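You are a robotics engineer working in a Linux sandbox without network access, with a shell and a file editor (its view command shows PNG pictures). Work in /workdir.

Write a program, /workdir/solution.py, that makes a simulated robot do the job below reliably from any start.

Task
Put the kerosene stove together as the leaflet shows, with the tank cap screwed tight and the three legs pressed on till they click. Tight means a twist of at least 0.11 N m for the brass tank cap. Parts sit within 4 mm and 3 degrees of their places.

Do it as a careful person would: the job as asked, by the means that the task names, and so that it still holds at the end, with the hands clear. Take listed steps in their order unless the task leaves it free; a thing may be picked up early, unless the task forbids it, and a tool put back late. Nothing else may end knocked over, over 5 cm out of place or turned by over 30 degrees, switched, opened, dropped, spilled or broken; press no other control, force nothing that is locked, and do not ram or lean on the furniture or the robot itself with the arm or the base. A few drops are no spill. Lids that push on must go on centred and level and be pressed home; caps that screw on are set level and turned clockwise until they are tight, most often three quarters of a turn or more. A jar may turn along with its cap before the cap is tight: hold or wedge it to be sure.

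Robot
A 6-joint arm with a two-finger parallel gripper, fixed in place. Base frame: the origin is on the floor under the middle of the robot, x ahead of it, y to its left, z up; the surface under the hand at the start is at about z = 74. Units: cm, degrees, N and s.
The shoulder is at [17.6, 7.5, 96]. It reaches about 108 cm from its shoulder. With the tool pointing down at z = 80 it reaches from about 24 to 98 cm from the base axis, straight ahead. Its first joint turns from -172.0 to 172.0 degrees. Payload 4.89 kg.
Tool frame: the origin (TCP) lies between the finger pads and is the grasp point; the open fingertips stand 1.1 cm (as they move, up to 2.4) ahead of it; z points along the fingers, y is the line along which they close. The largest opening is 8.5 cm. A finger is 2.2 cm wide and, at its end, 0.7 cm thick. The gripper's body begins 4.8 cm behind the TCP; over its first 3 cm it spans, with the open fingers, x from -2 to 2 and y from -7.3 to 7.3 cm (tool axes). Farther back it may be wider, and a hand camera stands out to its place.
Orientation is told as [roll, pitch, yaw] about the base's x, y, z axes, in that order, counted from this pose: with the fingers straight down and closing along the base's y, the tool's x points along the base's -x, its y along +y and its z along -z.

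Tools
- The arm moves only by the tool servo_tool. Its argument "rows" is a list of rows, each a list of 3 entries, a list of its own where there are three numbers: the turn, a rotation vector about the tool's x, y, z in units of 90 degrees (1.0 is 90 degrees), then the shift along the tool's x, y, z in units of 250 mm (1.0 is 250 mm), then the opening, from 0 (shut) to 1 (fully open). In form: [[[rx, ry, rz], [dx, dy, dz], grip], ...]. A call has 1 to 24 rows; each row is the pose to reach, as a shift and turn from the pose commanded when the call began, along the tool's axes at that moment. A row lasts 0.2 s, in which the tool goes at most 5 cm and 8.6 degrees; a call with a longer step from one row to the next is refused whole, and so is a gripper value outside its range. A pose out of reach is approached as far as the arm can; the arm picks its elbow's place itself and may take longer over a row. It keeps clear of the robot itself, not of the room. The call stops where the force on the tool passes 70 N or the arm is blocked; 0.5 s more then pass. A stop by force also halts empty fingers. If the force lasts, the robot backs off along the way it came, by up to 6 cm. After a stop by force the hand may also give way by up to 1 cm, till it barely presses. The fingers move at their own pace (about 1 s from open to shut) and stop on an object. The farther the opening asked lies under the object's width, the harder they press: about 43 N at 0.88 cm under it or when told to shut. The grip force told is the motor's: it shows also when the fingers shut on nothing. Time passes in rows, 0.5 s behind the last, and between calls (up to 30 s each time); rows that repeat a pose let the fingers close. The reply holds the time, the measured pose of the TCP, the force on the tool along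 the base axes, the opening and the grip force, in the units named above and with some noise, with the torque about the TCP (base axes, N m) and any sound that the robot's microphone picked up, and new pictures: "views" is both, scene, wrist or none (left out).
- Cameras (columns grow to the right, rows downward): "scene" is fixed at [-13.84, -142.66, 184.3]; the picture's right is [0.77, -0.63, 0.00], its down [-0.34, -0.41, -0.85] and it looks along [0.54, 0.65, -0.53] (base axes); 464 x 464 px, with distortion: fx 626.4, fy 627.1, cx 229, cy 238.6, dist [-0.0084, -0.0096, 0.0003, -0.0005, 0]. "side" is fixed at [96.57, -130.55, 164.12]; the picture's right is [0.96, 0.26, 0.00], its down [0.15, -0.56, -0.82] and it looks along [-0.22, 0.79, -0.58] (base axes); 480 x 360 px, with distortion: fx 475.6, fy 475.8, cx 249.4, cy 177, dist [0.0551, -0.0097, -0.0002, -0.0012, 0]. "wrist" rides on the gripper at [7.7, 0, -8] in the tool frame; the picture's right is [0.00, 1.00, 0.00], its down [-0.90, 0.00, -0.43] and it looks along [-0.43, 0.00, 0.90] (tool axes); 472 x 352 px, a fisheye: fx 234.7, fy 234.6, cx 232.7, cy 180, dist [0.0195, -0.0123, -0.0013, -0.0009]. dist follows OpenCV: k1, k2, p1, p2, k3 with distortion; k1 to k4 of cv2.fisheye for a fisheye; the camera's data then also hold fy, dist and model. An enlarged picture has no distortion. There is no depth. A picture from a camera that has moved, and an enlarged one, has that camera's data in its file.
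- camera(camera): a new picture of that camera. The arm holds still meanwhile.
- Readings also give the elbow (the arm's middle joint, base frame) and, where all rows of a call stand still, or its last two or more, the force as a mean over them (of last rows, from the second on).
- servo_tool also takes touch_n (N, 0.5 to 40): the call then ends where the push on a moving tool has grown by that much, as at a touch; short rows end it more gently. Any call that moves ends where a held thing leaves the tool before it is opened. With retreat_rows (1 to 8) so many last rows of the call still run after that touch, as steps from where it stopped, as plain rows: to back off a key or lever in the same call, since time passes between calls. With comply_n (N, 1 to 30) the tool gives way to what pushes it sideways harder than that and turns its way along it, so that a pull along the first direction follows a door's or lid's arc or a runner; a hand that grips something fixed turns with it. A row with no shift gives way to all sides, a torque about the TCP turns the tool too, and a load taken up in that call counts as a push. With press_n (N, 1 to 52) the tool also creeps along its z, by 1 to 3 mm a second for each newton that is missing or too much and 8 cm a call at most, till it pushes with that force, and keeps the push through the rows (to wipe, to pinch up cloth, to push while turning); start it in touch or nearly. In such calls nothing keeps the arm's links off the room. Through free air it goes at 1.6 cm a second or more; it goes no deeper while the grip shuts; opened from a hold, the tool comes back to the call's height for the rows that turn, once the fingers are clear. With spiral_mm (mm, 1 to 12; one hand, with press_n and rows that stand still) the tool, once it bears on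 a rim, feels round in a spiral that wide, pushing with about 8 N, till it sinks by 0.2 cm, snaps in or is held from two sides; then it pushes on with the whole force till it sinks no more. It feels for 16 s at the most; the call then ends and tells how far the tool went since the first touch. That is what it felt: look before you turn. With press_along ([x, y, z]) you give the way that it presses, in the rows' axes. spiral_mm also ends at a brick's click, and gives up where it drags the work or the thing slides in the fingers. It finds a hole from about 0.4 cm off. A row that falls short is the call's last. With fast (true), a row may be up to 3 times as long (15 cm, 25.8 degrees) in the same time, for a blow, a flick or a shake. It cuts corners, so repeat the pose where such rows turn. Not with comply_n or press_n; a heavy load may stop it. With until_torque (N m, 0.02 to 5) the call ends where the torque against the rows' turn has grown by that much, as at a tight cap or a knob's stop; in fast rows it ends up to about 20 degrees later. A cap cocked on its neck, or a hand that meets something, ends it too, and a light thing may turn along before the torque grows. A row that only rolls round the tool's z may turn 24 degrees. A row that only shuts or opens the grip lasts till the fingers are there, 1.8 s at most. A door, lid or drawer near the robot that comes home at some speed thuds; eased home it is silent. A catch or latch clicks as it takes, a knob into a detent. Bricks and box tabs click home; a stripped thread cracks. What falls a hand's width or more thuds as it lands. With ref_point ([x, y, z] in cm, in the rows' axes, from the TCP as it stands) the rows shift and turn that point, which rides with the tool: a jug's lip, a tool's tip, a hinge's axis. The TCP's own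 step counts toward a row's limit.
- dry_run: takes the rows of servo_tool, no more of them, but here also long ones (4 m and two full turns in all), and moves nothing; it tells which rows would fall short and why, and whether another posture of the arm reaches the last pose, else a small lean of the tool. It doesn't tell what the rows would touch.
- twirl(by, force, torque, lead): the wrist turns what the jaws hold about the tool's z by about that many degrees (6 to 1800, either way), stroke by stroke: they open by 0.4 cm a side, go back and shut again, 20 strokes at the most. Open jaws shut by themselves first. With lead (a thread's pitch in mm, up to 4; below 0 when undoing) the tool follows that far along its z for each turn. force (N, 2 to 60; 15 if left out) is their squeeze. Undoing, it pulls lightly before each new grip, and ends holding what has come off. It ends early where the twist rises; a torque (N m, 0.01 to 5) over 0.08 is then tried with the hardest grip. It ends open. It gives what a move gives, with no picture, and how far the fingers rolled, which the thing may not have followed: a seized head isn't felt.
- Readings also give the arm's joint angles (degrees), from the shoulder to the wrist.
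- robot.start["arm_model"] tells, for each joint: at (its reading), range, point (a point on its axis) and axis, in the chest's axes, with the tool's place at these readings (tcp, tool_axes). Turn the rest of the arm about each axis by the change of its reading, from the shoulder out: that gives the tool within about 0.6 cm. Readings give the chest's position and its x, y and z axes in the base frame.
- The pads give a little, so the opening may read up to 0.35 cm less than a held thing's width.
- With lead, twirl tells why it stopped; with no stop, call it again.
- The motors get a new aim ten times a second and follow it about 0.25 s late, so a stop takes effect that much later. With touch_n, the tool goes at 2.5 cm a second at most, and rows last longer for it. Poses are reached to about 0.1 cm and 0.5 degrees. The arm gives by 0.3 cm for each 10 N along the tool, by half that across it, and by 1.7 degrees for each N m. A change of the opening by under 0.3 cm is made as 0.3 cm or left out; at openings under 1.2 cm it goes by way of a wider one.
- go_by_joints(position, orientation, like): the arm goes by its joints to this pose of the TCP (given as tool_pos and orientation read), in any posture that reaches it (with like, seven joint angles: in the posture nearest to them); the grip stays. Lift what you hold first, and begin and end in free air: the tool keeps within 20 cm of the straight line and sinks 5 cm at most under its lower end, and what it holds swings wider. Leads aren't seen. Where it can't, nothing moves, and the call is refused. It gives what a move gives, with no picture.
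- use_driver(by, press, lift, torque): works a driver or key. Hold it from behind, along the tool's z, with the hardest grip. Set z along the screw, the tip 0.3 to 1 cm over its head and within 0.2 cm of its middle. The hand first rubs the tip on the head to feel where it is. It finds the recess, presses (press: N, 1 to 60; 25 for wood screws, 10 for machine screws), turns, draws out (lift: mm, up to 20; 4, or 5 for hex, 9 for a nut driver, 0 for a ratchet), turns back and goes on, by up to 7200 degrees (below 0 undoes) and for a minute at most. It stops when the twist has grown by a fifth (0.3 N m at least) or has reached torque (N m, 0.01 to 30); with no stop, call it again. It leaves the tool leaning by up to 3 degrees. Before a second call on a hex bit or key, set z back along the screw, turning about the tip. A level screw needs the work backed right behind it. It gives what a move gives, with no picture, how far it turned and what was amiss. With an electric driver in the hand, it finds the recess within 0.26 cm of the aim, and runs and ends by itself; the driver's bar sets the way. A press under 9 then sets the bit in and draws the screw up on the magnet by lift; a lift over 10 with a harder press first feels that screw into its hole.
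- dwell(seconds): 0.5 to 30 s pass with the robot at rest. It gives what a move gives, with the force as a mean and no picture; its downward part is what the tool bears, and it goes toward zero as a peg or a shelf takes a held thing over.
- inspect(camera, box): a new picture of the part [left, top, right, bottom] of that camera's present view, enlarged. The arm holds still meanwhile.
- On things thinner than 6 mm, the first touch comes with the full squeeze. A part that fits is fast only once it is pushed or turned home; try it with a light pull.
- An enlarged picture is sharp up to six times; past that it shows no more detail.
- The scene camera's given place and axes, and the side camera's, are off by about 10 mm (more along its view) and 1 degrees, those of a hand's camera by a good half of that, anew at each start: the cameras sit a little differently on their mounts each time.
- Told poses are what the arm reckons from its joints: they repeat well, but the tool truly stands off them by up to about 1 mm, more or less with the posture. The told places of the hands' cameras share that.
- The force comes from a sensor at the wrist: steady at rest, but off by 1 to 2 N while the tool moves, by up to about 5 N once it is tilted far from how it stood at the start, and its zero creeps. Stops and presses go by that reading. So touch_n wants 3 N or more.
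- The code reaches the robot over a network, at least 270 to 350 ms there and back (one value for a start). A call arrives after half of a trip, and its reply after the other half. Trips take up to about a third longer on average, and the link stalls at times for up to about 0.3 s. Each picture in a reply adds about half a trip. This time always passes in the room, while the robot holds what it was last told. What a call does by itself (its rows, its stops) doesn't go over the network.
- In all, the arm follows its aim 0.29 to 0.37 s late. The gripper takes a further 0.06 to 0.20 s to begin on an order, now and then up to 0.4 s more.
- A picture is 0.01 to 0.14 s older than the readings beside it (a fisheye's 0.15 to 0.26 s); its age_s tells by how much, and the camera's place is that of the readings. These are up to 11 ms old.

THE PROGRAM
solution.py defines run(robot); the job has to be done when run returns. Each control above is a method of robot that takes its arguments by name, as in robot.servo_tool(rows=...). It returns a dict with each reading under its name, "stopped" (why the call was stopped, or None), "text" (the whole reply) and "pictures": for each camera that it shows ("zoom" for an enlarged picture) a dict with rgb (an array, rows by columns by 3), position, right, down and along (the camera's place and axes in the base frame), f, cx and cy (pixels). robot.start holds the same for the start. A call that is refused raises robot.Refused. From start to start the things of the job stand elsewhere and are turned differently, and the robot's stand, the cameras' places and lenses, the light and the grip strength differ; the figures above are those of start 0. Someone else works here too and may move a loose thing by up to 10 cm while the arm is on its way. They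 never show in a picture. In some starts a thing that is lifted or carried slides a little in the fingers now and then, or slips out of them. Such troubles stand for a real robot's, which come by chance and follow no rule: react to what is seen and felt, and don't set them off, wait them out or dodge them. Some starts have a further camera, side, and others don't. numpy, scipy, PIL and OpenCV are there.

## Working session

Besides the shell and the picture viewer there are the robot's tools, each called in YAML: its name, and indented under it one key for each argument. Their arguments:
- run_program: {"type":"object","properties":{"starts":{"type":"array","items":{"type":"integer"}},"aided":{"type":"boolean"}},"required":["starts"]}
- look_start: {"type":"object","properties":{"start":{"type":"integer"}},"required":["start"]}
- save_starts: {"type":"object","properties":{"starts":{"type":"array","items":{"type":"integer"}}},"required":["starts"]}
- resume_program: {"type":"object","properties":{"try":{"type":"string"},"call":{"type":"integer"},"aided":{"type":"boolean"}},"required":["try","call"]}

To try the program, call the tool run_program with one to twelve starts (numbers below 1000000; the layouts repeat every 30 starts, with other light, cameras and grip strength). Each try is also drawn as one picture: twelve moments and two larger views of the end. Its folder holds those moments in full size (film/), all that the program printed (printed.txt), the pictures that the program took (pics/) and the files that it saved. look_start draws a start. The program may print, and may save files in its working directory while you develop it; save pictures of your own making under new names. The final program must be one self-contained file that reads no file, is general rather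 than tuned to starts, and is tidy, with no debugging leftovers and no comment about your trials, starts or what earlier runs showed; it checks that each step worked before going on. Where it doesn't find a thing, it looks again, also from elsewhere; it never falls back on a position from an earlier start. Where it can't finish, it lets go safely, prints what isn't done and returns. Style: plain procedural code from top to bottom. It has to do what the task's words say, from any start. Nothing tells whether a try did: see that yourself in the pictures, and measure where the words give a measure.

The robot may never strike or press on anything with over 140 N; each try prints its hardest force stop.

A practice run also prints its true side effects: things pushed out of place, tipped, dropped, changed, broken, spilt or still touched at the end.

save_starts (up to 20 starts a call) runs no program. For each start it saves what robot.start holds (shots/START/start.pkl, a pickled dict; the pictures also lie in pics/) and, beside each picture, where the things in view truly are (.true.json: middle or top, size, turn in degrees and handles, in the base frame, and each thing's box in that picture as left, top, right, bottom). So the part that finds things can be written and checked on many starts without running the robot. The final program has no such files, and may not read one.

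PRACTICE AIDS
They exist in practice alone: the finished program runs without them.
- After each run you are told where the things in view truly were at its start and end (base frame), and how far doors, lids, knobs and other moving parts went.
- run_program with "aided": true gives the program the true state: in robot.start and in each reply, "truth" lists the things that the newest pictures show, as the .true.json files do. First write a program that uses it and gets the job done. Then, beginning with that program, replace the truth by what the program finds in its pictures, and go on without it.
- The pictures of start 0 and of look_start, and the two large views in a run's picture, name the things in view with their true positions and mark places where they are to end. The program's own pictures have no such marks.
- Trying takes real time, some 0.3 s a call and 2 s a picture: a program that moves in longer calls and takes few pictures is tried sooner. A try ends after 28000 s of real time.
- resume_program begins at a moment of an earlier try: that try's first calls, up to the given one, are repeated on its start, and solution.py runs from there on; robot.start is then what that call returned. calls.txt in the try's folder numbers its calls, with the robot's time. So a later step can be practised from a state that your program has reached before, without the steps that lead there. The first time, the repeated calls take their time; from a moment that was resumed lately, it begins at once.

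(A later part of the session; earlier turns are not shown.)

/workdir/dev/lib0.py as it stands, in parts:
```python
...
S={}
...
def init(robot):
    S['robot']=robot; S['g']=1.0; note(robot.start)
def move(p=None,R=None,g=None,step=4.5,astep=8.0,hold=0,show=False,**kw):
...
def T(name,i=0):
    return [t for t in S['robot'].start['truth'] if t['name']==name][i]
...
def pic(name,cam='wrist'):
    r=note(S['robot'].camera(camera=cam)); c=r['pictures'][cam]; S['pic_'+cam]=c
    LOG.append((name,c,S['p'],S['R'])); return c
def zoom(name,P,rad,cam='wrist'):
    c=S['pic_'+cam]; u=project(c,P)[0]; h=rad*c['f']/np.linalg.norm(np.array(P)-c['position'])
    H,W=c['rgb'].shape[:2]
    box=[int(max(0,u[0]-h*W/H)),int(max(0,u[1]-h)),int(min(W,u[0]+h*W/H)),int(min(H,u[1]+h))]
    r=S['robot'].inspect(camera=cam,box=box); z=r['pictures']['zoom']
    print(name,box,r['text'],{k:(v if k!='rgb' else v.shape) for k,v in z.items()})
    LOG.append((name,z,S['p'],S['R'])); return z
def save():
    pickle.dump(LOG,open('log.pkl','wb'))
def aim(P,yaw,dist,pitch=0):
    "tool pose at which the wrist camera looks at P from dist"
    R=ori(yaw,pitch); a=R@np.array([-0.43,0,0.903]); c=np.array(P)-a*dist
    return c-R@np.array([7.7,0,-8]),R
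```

run_program:
  starts: [25]
  aided: true

```text
start 25: the program ran to its end; ended at 117 s after 97 calls; force stops 0; side effects: none; picture: runs/005_start25/film.png
truly, at the start (base frame, cm): stove tank middle [65.0, 5.0, 79.1], turned -90.0 degrees; narrow flame sleeve middle [44.4, -25.2, 77.3], turned 79.0 degrees; wide flame sleeve middle [47.5, -39.3, 78.1], turned -171.0 degrees; heat jacket middle [72.8, -44.4, 78.9], turned -8.0 degrees; flame spreader middle [40.3, -7.5, 75.1], turned 104.0 degrees; stove top ring middle [64.1, 37.4, 74.8], turned -82.0 degrees; pan support middle [74.0, -18.5, 75.6], turned -45.0 degrees; brass tank cap middle [45.2, 45.1, 74.7], turned 108.0 degrees; stove leg middle [43.2, 25.9, 82.6], turned -100.0 degrees; stove leg middle [42.2, 20.2, 82.6], turned -100.0 degrees; stove leg middle [41.2, 14.5, 82.6], turned -100.0 degrees; peg board middle [42.2, 20.2, 75.4], turned -100.0 degrees; stove leaflet middle [95.0, 0.7, 87.3], turned -90.0 degrees
truly, at the end (base frame, cm): stove tank middle [65.0, 5.0, 79.1], turned -90.0 degrees; narrow flame sleeve middle [44.4, -25.2, 77.3], turned 79.0 degrees; wide flame sleeve middle [47.5, -39.3, 78.1], turned -171.0 degrees; heat jacket middle [72.8, -44.4, 78.9], turned -8.0 degrees; flame spreader middle [40.3, -7.5, 75.1], turned 104.0 degrees; stove top ring middle [64.1, 37.4, 74.8], turned -82.0 degrees; pan support middle [74.0, -18.5, 75.6], turned -45.0 degrees; brass tank cap middle [45.2, 45.1, 74.7], turned 108.0 degrees; stove leg middle [43.2, 25.9, 82.6], turned -100.0 degrees; stove leg middle [42.2, 20.2, 82.6], turned -100.0 degrees; stove leg middle [41.2, 14.5, 82.6], turned -100.0 degrees; peg board middle [42.2, 20.2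, 75.4], turned -100.0 degrees
 -0.0022,  0.433 ]), 'along': array([ 0.433 ,  0.0044, -0.9014]), 'f': 382.3, 'cx': 242.1, 'cy': 239.0, 'age_s': 0.228, 'rgb': (472, 472, 3)}
pan supportz [109, 87, 356, 272] 1.64 times; it has an f, cx and cy of its own {'position': array([ 74.01, -18.45, 103.54]), 'right': array([-0.7692,  0.639 , -0.0022]), 'down': array([6.390e-01, 7.692e-01, 2.000e-04]), 'along': array([ 0.0019, -0.0013, -1.    ]), 'f': 384.8, 'cx': 236.4, 'cy': 236.8, 'age_s': 0.224, 'rgb': (472, 472, 3)}
stove top ringz [85, 70, 378, 288] 1.28 times; it has an f, cx and cy of its own {'position': array([ 52.04,  37.38, 100.05]), 'right': array([7.0e-04, 1.0e+00, 5.2e-03]), 'down': array([ 0.9017, -0.0029,  0.4324]), 'along': array([ 0.4324,  0.0044, -0.9017]), 'f': 301.2, 'cx': 238.4, 'cy': 237.7, 'age_s': 0.214, 'rgb': (472, 472, 3)}
stove top ringz [85, 70, 378, 288] 1.28 times; it has an f, cx and cy of its own {'position': array([ 64.11,  37.45, 102.78]), 'right': array([-0.7629,  0.6466,  0.0013]), 'down': array([0.6466, 0.7629, 0.0018]), 'along': array([ 2.0e-04,  2.2e-03, -1.0e+00]), 'f': 301.2, 'cx': 238.4, 'cy': 237.7, 'age_s': 0.22, 'rgb': (472, 472, 3)}
brass tank capz [198, 154, 266, 204] 6.88 times; it has an f, cx and cy of its own {'position': array([ 33.22,  45.06, 100.05]), 'right': array([-4.7e-03,  1.0e+00,  1.0e-04]), 'down': array([0.9034, 0.0042, 0.4289]), 'along': array([ 0.4289,  0.002 , -0.9034]), 'f': 1614.3, 'cx': 240.7, 'cy': 242.9, 'age_s': 0.209, 'rgb': (472, 472, 3)}
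brass tank capz [199, 153, 266, 203] 6.97 times; it has an f, cx and cy of its own {'position': array([ 45.31,  45.11, 102.68]), 'right': array([-0.7674,  0.6411,  0.0008]), 'down': array([0.6411, 0.7674, 0.005 ]), 'along': array([ 0.0026,  0.0043, -1.    ]), 'f': 1635.9, 'cx': 237.6, 'cy': 249.8, 'age_s': 0.211, 'rgb': (472, 472, 3)}
stove legz [147, 115, 318, 243] 2.58 times; it has an f, cx and cy of its own {'position': array([ 29.06,  26.04, 112.42]), 'right': array([-0.0076,  0.9999, -0.009 ]), 'down': array([0.9019, 0.0108, 0.4317]), 'along': array([ 0.4318, -0.0048, -0.9019]), 'f': 604.4, 'cx': 236.3, 'cy': 238.7, 'age_s': 0.23, 'rgb': (472, 472, 3)}
stove legz [146, 116, 317, 243] 2.58 times; it has an f, cx and cy of its own {'position': array([ 43.21,  25.95, 115.66]), 'right': array([-0.7643,  0.6449,  0.0018]), 'down': array([ 0.6449,  0.7643, -0.001 ]), 'along': array([-1.9e-03,  4.0e-04, -1.0e+00]), 'f': 604.8, 'cx': 239.5, 'cy': 237.1, 'age_s': 0.216, 'rgb': (472, 472, 3)}
```

```bash
cd /workdir; ls runs runs/005_start25; head -c 3500 runs/005_start25/printed.txt; cat > dev/sheet.py <<'E'
import pickle,sys,cv2,numpy as np
def sheet(ims,out,cols=3,size=472,names=None):
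    t=[]
    for k,i in enumerate(ims):
        s=size/max(i.shape[:2]); i=cv2.resize(i,None,fx=s,fy=s,interpolation=cv2.INTER_CUBIC if s>1 else cv2.INTER_AREA)
        c=np.zeros((size,size,3),np.uint8); c[:i.shape[0],:i.shape[1]]=i[:size,:size]
        if names: cv2.putText(c,str(names[k]),(4,16),0,0.5,(255,0,255),1)
        t.append(c)
    while len(t)%cols: t.append(t[0]*0)
    cv2.imwrite(out,np.vstack([np.hstack(t[r:r+cols]) for r in range(0,len(t),cols)])[...,::-1])
if __name__=='__main__':
    L=pickle.load(open(sys.argv[1],'rb'))
    idx=eval(sys.argv[2]) if len(sys.argv)>2 else range(len(L))
    print([(i,l[0]) for i,l in enumerate(L)])
    sheet([L[i][1]['rgb'] for i in idx],'/workdir/dev/t.png',int(sys.argv[3]) if len(sys.argv)>3 else 3,int(sys.argv[4]) if len(sys.argv)>4 else 472,[f'{i} {L[i][0]}' for i in idx])
E
python3 dev/sheet.py runs/005_start25/log.pkl "range(12)"
```

```text
runs:
003_start25
004_start25
005_start25

runs/005_start25:
calls.txt
film
film.png
log.pkl
pics
printed.txt
solution.py
move [ 59.8    5.   100.09] time: 2.5; tool_pos: [59.85, 5.0, 100.16]; orientation: [0.0, 0.1, 0.0]; contact_force: [-0.3, 0.0, 0.2]; wrist_torque: [-0.02, -0.05, 0.0]; opening: 8.51; finger_force: 0.0; joint angles: [-9.1, 7.7, 0.0, 102.8, 110.4, 90.0, -9.0]; elbow: [11.71, -0.2, 138.09]; joints allow a turn about the tool's z of: [180.0, -160.0]; chest position: [-0.0, 0.01, 95.99]; chest axes: [[1.0, 0.0, -0.0001], [0.0, 1.0, 0.0], [0.0001, 0.0, 1.0]]
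tankz0 [95, 77, 368, 281] 1.43 times; it has an f, cx and cy of its own {'position': array([ 52.13,   5.01, 108.08]), 'right': array([3.0e-04, 1.0e+00, 2.5e-03]), 'down': array([ 0.902 , -0.0014,  0.4318]), 'along': array([ 0.4318,  0.0021, -0.902 ]), 'f': 334.5, 'cx': 238.5, 'cy': 237.8, 'age_s': 0.224, 'rgb': (472, 472, 3)}
burner0 [158, 133, 305, 243] 3.04 times; it has an f, cx and cy of its own {'position': array([ 52.13,   5.01, 108.09]), 'right': array([3.0e-04, 1.0e+00, 2.5e-03]), 'down': array([ 0.902 , -0.0013,  0.4318]), 'along': array([ 0.4318,  0.0021, -0.902 ]), 'f': 712.9, 'cx': 239.8, 'cy': 209.2, 'age_s': 0.206, 'rgb': (472, 472, 3)}
move [ 63.22   0.11 100.09] time: 6.5; tool_pos: [63.22, 0.08, 100.04]; orientation: [0.3, 0.0, 70.0]; contact_force: [-0.7, -0.3, 0.6]; wrist_torque: [0.04, -0.1, 0.01]; opening: 8.51; finger_force: 0.2; joint angles: [-13.5, 12.0, 0.0, 97.8, 109.5, 89.9, -83.5]; elbow: [14.77, -1.39, 137.59]; joints allow a turn about the tool's z of: [250.0, -90.0]; chest position: [-0.0, 0.01, 95.99]; chest axes: [[1.0, 0.0, 0.0], [0.0, 1.0, 0.0], [0.0, 0.0, 1.0]]
tankz70 [95, 77, 368, 281] 1.43 times; it has an f, cx and cy of its own {'position': array([ 60.63,  -7.11, 108.  ]), 'right': array([-0.9391,  0.3439,  0.0045]), 'down': array([0.3119, 0.846 , 0.4325]), 'along': array([ 0.1448,  0.4075, -0.9016]), 'f': 334.5, 'cx': 238.5, 'cy': 237.8, 'age_s': 0.205, 'rgb': (472, 472, 3)}
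burner70 [158, 133, 306, 243] 3.02 times; it has an f, cx and cy of its own {'position': array([ 60.63,  -7.1 , 108.  ]), 'right': array([-0.939 ,  0.344 ,  0.0046]), 'down': array([0.312 , 0.8459, 0.4325]), 'along': array([ 0.1449,  0.4075, -0.9016]), 'f': 708.1, 'cx': 238.2, 'cy': 209.4, 'age_s': 0.211, 'rgb': (472, 472, 3)}
move [ 63.22   9.89 100.09] time: 12.3; tool_pos: [63.18, 9.86, 100.13]; orientation: [0.2, -0.4, -70.1]; contact_force: [-0.5, -0.8, -0.2]; wrist_torque: [0.11, -0.07, 0.01]; opening: 8.51; finger_force: 0.1; joint angles: [-3.4, 12.8, 0.0, 96.8, 110.0, 90.3, 66.6]; elbow: [15.49, 0.11, 137.4]; joints allow a turn about the tool's z of: [100.0, -240.0]; chest position: [-0.0, 0.01, 95.99]; chest axes: [[1.0, 0.0, 0.0], [0.0, 1.0, 0.0], [0.0, 0.0, 1.0]]
tankz-70 [95, 77, 368, 281] 1.43 times; it has an f, cx and cy of its own {'position': array([ 60.54,  17.17, 108.03]), 'right': array([0.9392, 0.3431, 0.0054]), 'down': array([ 0.3069, -0.8466,  0.4349]), 'along': array([ 0.1539, -0.4068, -0.9005]), 'f': 334.5, 'cx': 238.5, 'cy': 237.8, 'age_s': 0.208, 'rgb': (472, 472, 3)}
burner-70 [158, 133, 305, 243] 3.04 times; it has an f, cx and cy of its own {'position': array([ 60.54,  17.17, 108.03]), 'right': array([0.9392, 0.3433, 0.0054]), 'down': array([ 0.307 , -0.8466,  0.4349]), 'along': array([ 0.1539, -0.4068, -0.9005]), 'f': 712.9, 'cx': 239.8, 'cy': 209.2, 'age_s': 0.237, 'rgb': (472, 472, 3)}
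move [ 68.53   5.   100.47] time: 16.5; tool_pos: [68.51, 5.02, 100.42]; orientation: [0.2, 25.5, 0.2]; contact_force: [-1.7, -0.6, 1.2]; wrist_torque: [0.0[(0, 'tank0'), (1, 'tankz0'), (2, 'burner0'), (3, 'tank70'), (4, 'tankz70'), (5, 'burner70'), (6, 'tank-70'), (7, 'tankz-70'), (8, 'burner-70'), (9, 'tanktop'), (10, 'tanktopz'), (11, 'burnertop'), (12, 'narrow flame sleeve'), (13, 'narrow flame sleevez'), (14, 'narrow flame sleeve'), (15, 'narrow flame sleevez'), (16, 'wide flame sleeve'), (17, 'wide flame sleevez'), (18, 'wide flame sleeve'), (19, 'wide flame sleevez'), (20, 'heat jacket'), (21, 'heat jacketz'), (22, 'heat jacket'), (23, 'heat jacketz'), (24, 'flame spreader'), (25, 'flame spreaderz'), (26, 'flame spreader'), (27, 'flame spreaderz'), (28, 'pan support'), (29, 'pan supportz'), (30, 'pan support'), (31, 'pan supportz'), (32, 'stove top ring'), (33, 'stove top ringz'), (34, 'stove top ring'), (35, 'stove top ringz'), (36, 'brass tank cap'), (37, 'brass tank capz'), (38, 'brass tank cap'), (39, 'brass tank capz'), (40, 'stove leg'), (41, 'stove legz'), (42, 'stove leg'), (43, 'stove legz')]
```

View /workdir/dev/t.png

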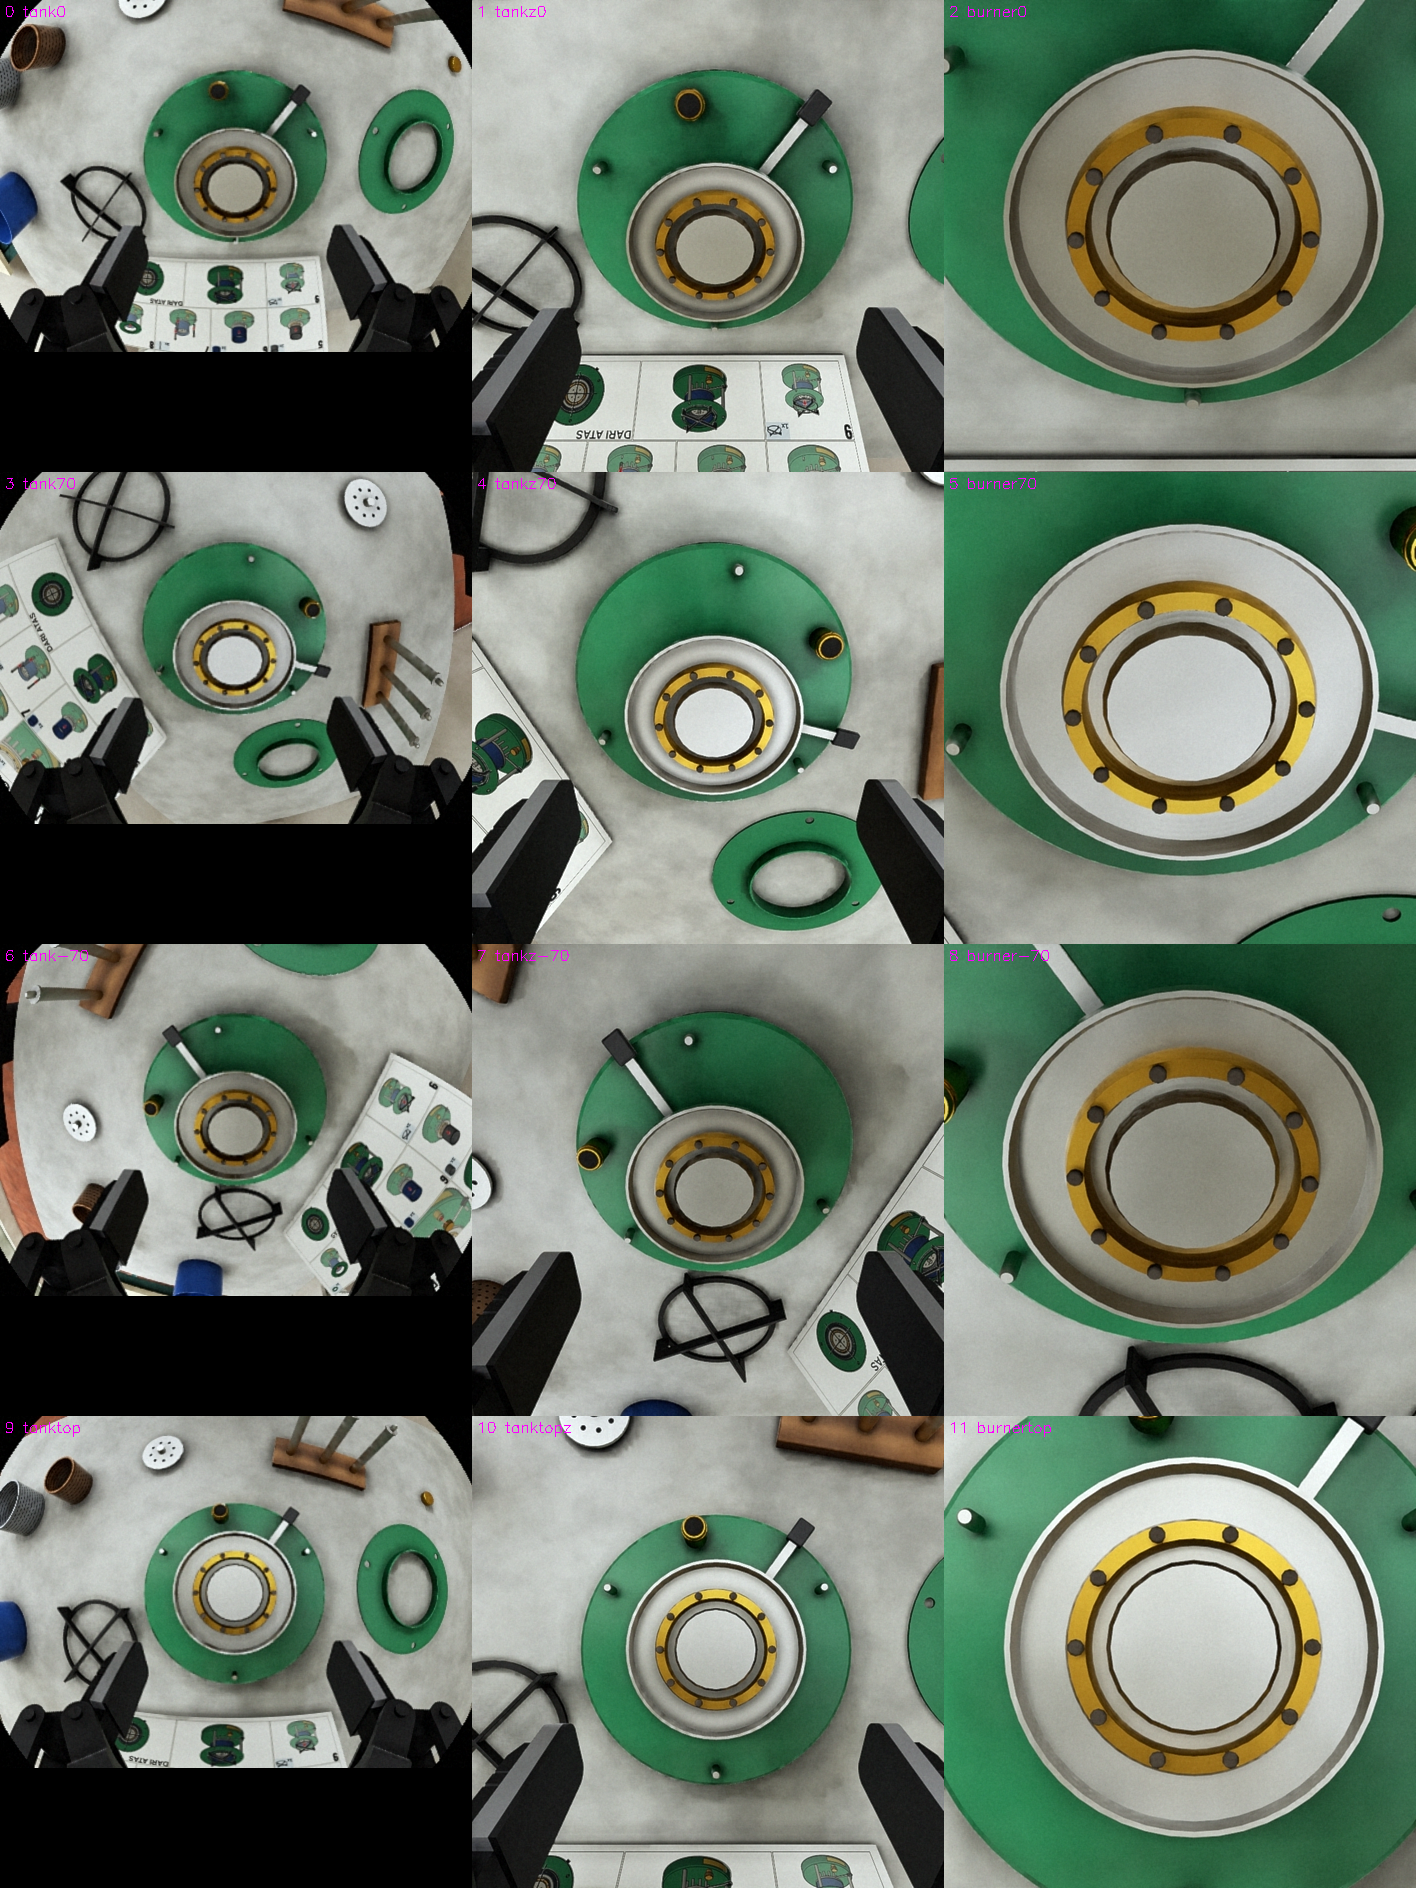

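```bash
cd /workdir; python3 dev/sheet.py runs/005_start25/log.pkl "range(13,44,2)" 4 >/dev/null
```

```text
(no output)
```

View /workdir/dev/t.png

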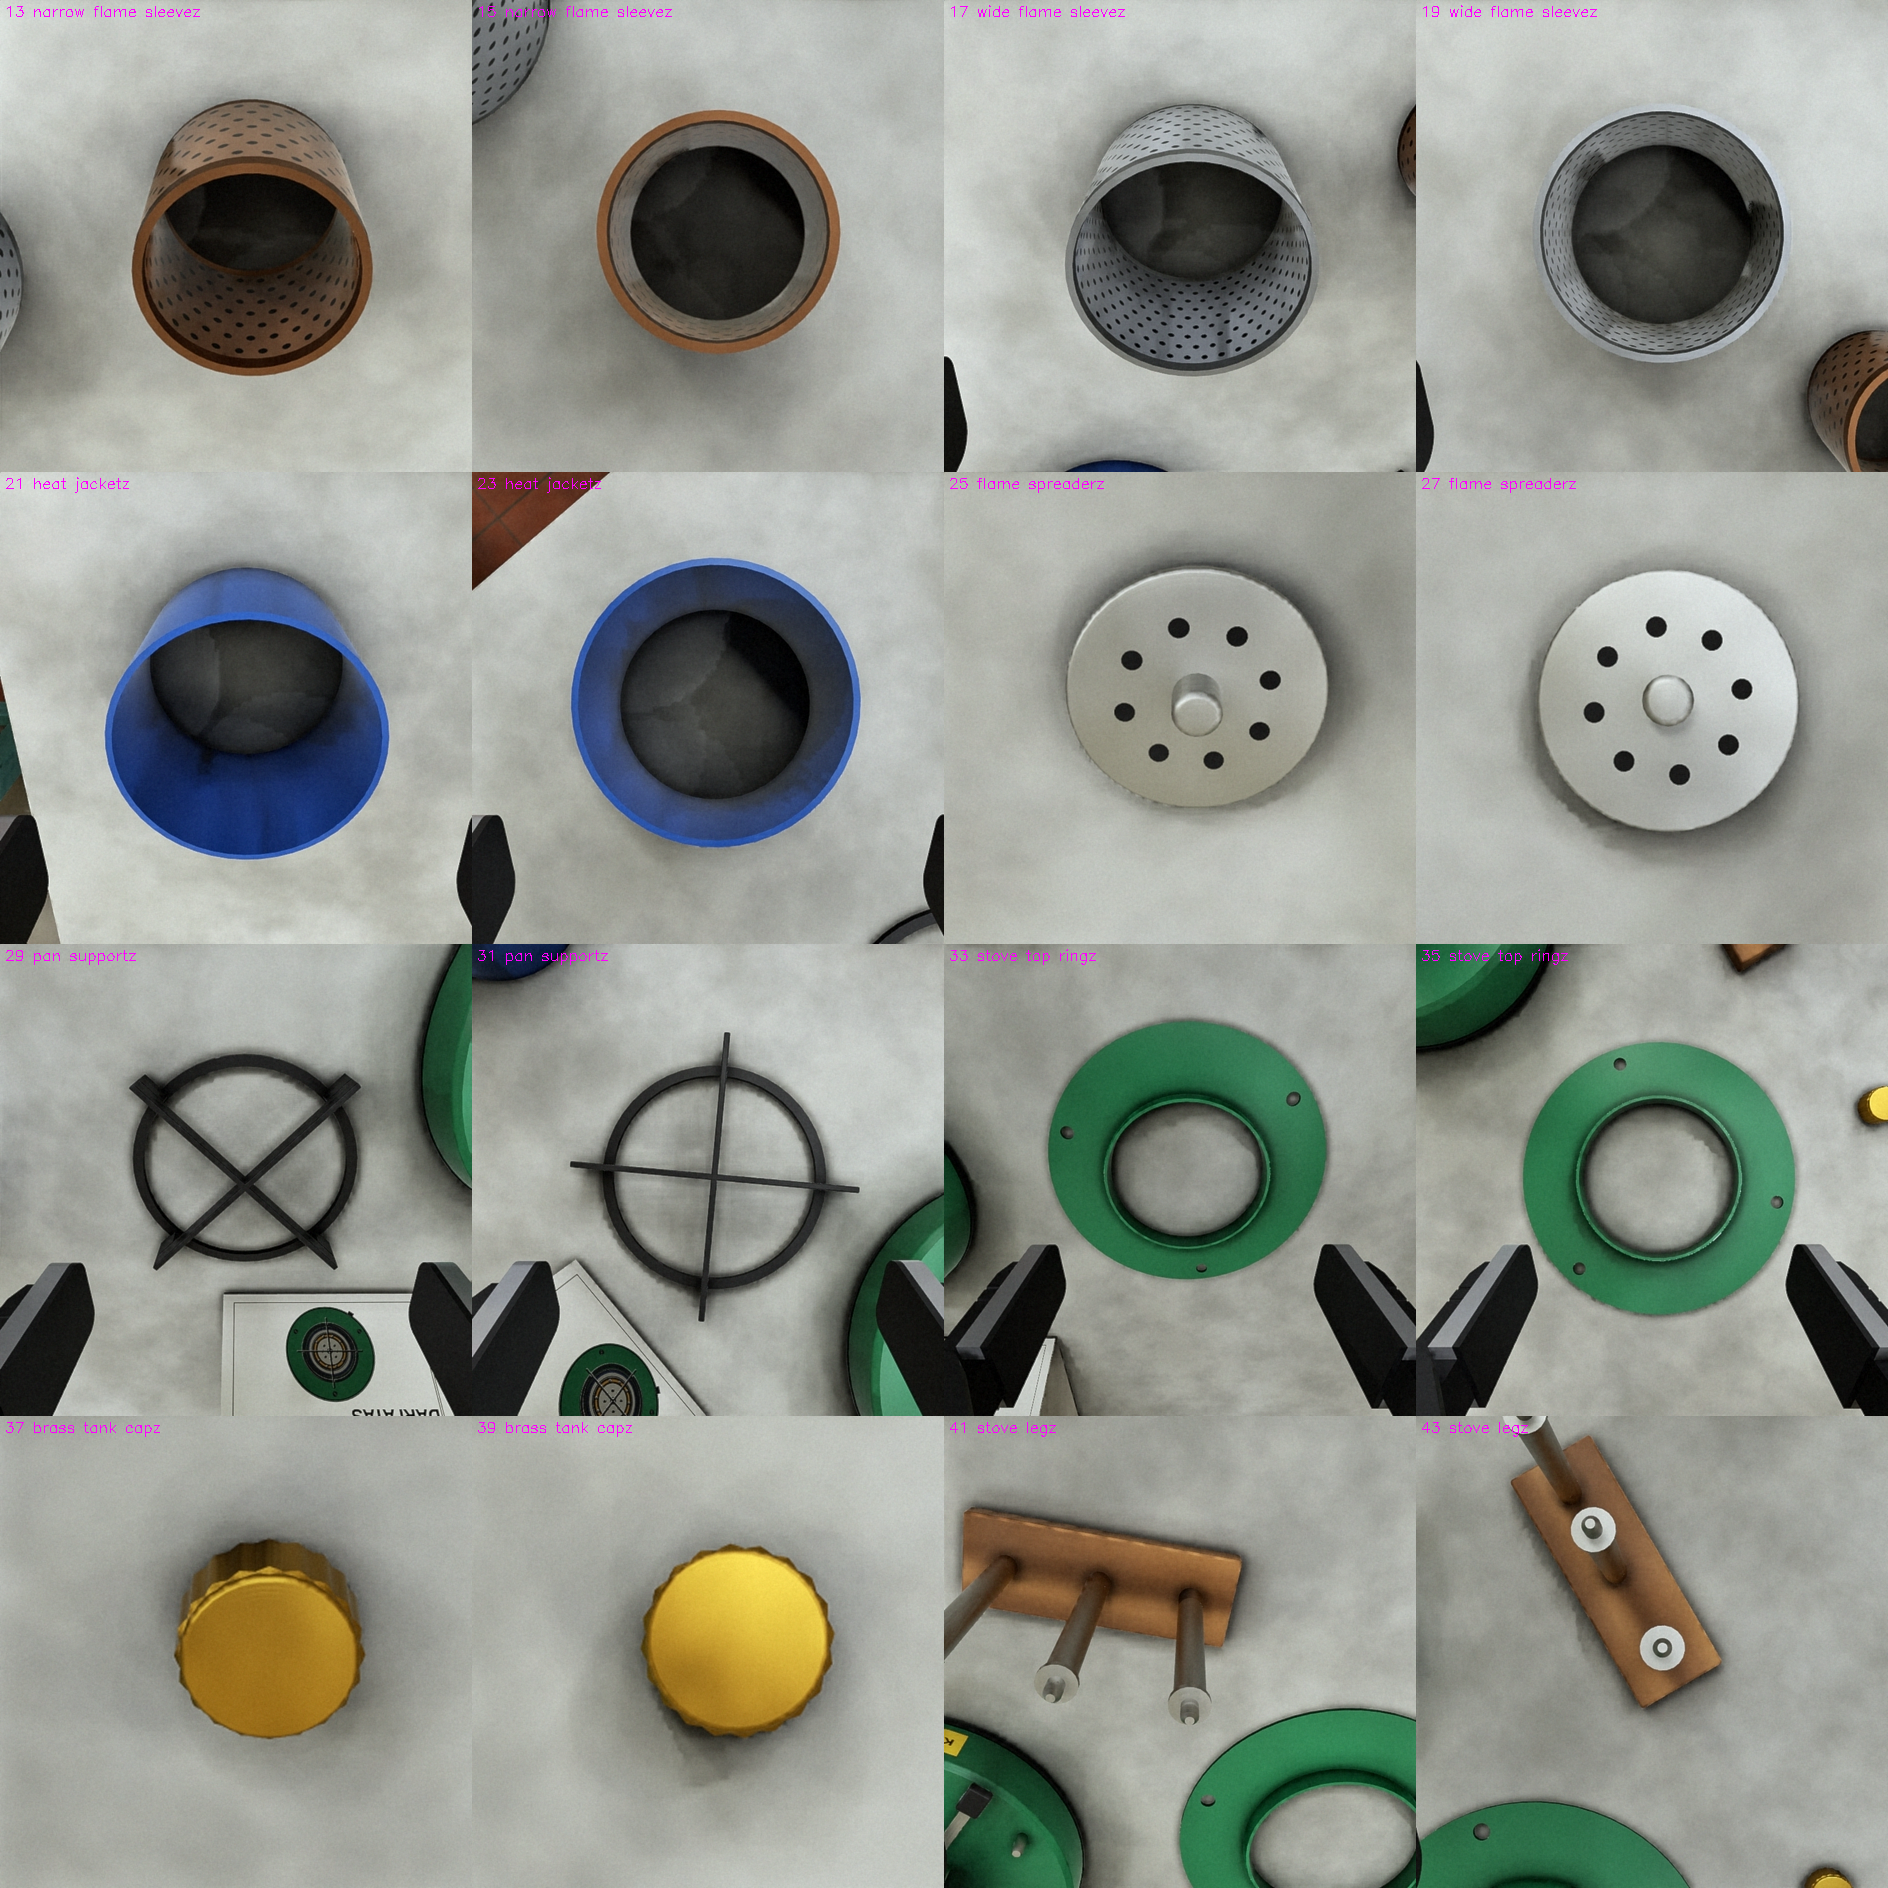

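```bash
cd /workdir; cat > dev/e2.py <<'E'
def run(robot):
    init(robot)
    t=np.array(T('stove tank')['centre'])
    move(S['p']*[1,1,0]+[0,0,108])
    # leaflet
    P=np.array([93,0.7,86])
    move(*aim(P,0,36,-15),show=True)
    pic('leaf')
    for dy in (15,5,-5,-15):
        for dx,dz in ((4.5,6.5),(0,0),(-4.5,-6.5)):
            zoom(f'leaf',P+[dx,dy,dz],4.6)
    for yaw in (-25,10,45):
        P=np.r_[t[:2],82]
        p,R=aim(P,yaw,30,-35)
        move(S['p']*[1,1,0]+[0,0,104]); move(np.r_[p[:2],104],R); move(p,R,show=True)
        pic(f'tank{yaw}'); zoom(f'tankz{yaw}',P,11); zoom(f'burner{yaw}',P+[0,0,1.5],5.5)
        zoom('neck',t+[-9,-1.5,1.5],3);zoom('stud',t+[-5.3,9.2,1],3);zoom('stud',t+[-5.3,-9.2,1],3)
    for n,rad,yaw in (('flame spreader',4,-90),('pan support',8,0),('stove top ring',10,-20),('brass tank cap',3,90),('stove leg',8,-150)):
        P=np.array(T(n)['centre'])
        p,R=aim(P,yaw,32,-35)
        move(S['p']*[1,1,0]+[0,0,106]); move(np.r_[p[:2],106],R); move(p,R)
        pic(n); zoom(n+'z',P,rad)
        if n=='stove leg':
            zoom('legtop',P+[0,0,6],2.2);zoom('legbot',P+[0,0,-6.5],2.5)
    save()
E
cat dev/lib0.py dev/e2.py > solution.py
```

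```text
(no output)
```

run_program:
  starts: [25]
  aided: true

```text
start 25: the program ran to its end; ended at 72 s after 69 calls; force stops 0; side effects: none; picture: runs/006_start25/film.png
truly, at the start (base frame, cm): stove tank middle [65.0, 5.0, 79.1], turned -90.0 degrees; narrow flame sleeve middle [44.4, -25.2, 77.3], turned 79.0 degrees; wide flame sleeve middle [47.5, -39.3, 78.1], turned -171.0 degrees; heat jacket middle [72.8, -44.4, 78.9], turned -8.0 degrees; flame spreader middle [40.3, -7.5, 75.1], turned 104.0 degrees; stove top ring middle [64.1, 37.4, 74.8], turned -82.0 degrees; pan support middle [74.0, -18.5, 75.6], turned -45.0 degrees; brass tank cap middle [45.2, 45.1, 74.7], turned 108.0 degrees; stove leg middle [43.2, 25.9, 82.6], turned -100.0 degrees; stove leg middle [42.2, 20.2, 82.6], turned -100.0 degrees; stove leg middle [41.2, 14.5, 82.6], turned -100.0 degrees; peg board middle [42.2, 20.2, 75.4], turned -100.0 degrees; stove leaflet middle [95.0, 0.7, 87.3], turned -90.0 degrees
truly, at the end (base frame, cm): stove tank middle [65.0, 5.0, 79.1], turned -90.0 degrees; narrow flame sleeve middle [44.4, -25.2, 77.3], turned 79.0 degrees; wide flame sleeve middle [47.5, -39.3, 78.1], turned -171.0 degrees; heat jacket middle [72.8, -44.4, 78.9], turned -8.0 degrees; flame spreader middle [40.3, -7.5, 75.1], turned 104.0 degrees; stove top ring middle [64.1, 37.4, 74.8], turned -82.0 degrees; pan support middle [74.0, -18.5, 75.6], turned -45.0 degrees; brass tank cap middle [45.2, 45.1, 74.7], turned 108.0 degrees; stove leg middle [43.2, 25.9, 82.6], turned -100.0 degrees; stove leg middle [42.2, 20.2, 82.6], turned -100.0 degrees; stove leg middle [41.2, 14.5, 82.6], turned -100.0 degrees; peg board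 middle [42.2, 20.2, 75.4], turned -100.0 degrees
rray([0.3465, 0.3461, 0.8718]), 'along': array([ 0.6186,  0.6143, -0.4898]), 'f': 1235.8, 'cx': 408.3, 'cy': 634.4, 'age_s': 0.221, 'rgb': (472, 472, 3)}
flame spreaderz [193, 151, 272, 210] 5.90 times; it has an f, cx and cy of its own {'position': array([40.29, 20.46, 90.91]), 'right': array([ 1.    ,  0.0022, -0.0047]), 'down': array([ 0.0051, -0.4962,  0.8682]), 'along': array([-5.000e-04, -8.682e-01, -4.962e-01]), 'f': 1384.1, 'cx': 237.0, 'cy': 232.8, 'age_s': 0.237, 'rgb': (472, 472, 3)}
pan supportz [153, 120, 311, 238] 2.82 times; it has an f, cx and cy of its own {'position': array([ 46.26, -18.46,  91.3 ]), 'right': array([0.0032, 1.    , 0.0015]), 'down': array([ 0.4898, -0.0029,  0.8718]), 'along': array([ 0.8718, -0.002 , -0.4898]), 'f': 661.0, 'cx': 238.0, 'cy': 238.9, 'age_s': 0.221, 'rgb': (472, 472, 3)}
stove top ringz [134, 105, 331, 253] 2.18 times; it has an f, cx and cy of its own {'position': array([38.04, 46.8 , 90.55]), 'right': array([0.342 , 0.9397, 0.0016]), 'down': array([ 0.4625, -0.1698,  0.8703]), 'along': array([ 0.818 , -0.2968, -0.4927]), 'f': 512.0, 'cx': 236.4, 'cy': 238.4, 'age_s': 0.221, 'rgb': (472, 472, 3)}
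brass tank capz [202, 158, 261, 202] 7.50 times; it has an f, cx and cy of its own {'position': array([45.17, 17.39, 90.46]), 'right': array([-1.    , -0.001 ,  0.0011]), 'down': array([5.000e-04, 4.950e-01, 8.689e-01]), 'along': array([-0.0014,  0.8689, -0.495 ]), 'f': 1760.8, 'cx': 245.0, 'cy': 235.8, 'age_s': 0.227, 'rgb': (472, 472, 3)}
stove legz [188, 71, 329, 176] 2.98 times; it has an f, cx and cy of its own {'position': array([ 66.87,  36.94, 107.16]), 'right': array([ 0.2681, -0.9633,  0.0129]), 'down': array([-0.4844, -0.1232,  0.8661]), 'along': array([-0.8327, -0.2384, -0.4997]), 'f': 698.3, 'cx': 144.5, 'cy': 427.2, 'age_s': 0.224, 'rgb': (472, 472, 3)}
legtop [240, 139, 284, 172] 7.50 times; it has an f, cx and cy of its own {'position': array([ 66.87,  36.94, 107.16]), 'right': array([ 0.2681, -0.9633,  0.0129]), 'down': array([-0.4844, -0.1232,  0.8661]), 'along': array([-0.8328, -0.2384, -0.4997]), 'f': 1760.8, 'cx': 11.5, 'cy': 423.6, 'age_s': 0.22, 'rgb': (472, 472, 3)}
legbot [236, 82, 275, 111] 7.50 times; it has an f, cx and cy of its own {'position': array([ 66.87,  36.94, 107.16]), 'right': array([ 0.2681, -0.9633,  0.0129]), 'down': array([-0.4844, -0.1232,  0.8661]), 'along': array([-0.8328, -0.2384, -0.4997]), 'f': 1760.8, 'cx': 53.3, 'cy': 895.6, 'age_s': 0.226, 'rgb': (472, 472, 3)}
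```

```bash
cd /workdir; python3 dev/sheet.py runs/006_start25/log.pkl "[1,4,7,10,2,5,8,11,3,6,9,12]" 4; python3 -c "
import cv2;i=cv2.imread('dev/t.png');cv2.imwrite('dev/t1.png',i)"; python3 dev/sheet.py runs/006_start25/log.pkl "[14,15,16,17,20,21,22,23,26,27,32,34,36,38,41,42]" 4 >/dev/null
```

```text
[(0, 'leaf'), (1, 'leaf'), (2, 'leaf'), (3, 'leaf'), (4, 'leaf'), (5, 'leaf'), (6, 'leaf'), (7, 'leaf'), (8, 'leaf'), (9, 'leaf'), (10, 'leaf'), (11, 'leaf'), (12, 'leaf'), (13, 'tank-25'), (14, 'tankz-25'), (15, 'burner-25'), (16, 'neck'), (17, 'stud'), (18, 'stud'), (19, 'tank10'), (20, 'tankz10'), (21, 'burner10'), (22, 'neck'), (23, 'stud'), (24, 'stud'), (25, 'tank45'), (26, 'tankz45'), (27, 'burner45'), (28, 'neck'), (29, 'stud'), (30, 'stud'), (31, 'flame spreader'), (32, 'flame spreaderz'), (33, 'pan support'), (34, 'pan supportz'), (35, 'stove top ring'), (36, 'stove top ringz'), (37, 'brass tank cap'), (38, 'brass tank capz'), (39, 'stove leg'), (40, 'stove legz'), (41, 'legtop'), (42, 'legbot')]
```

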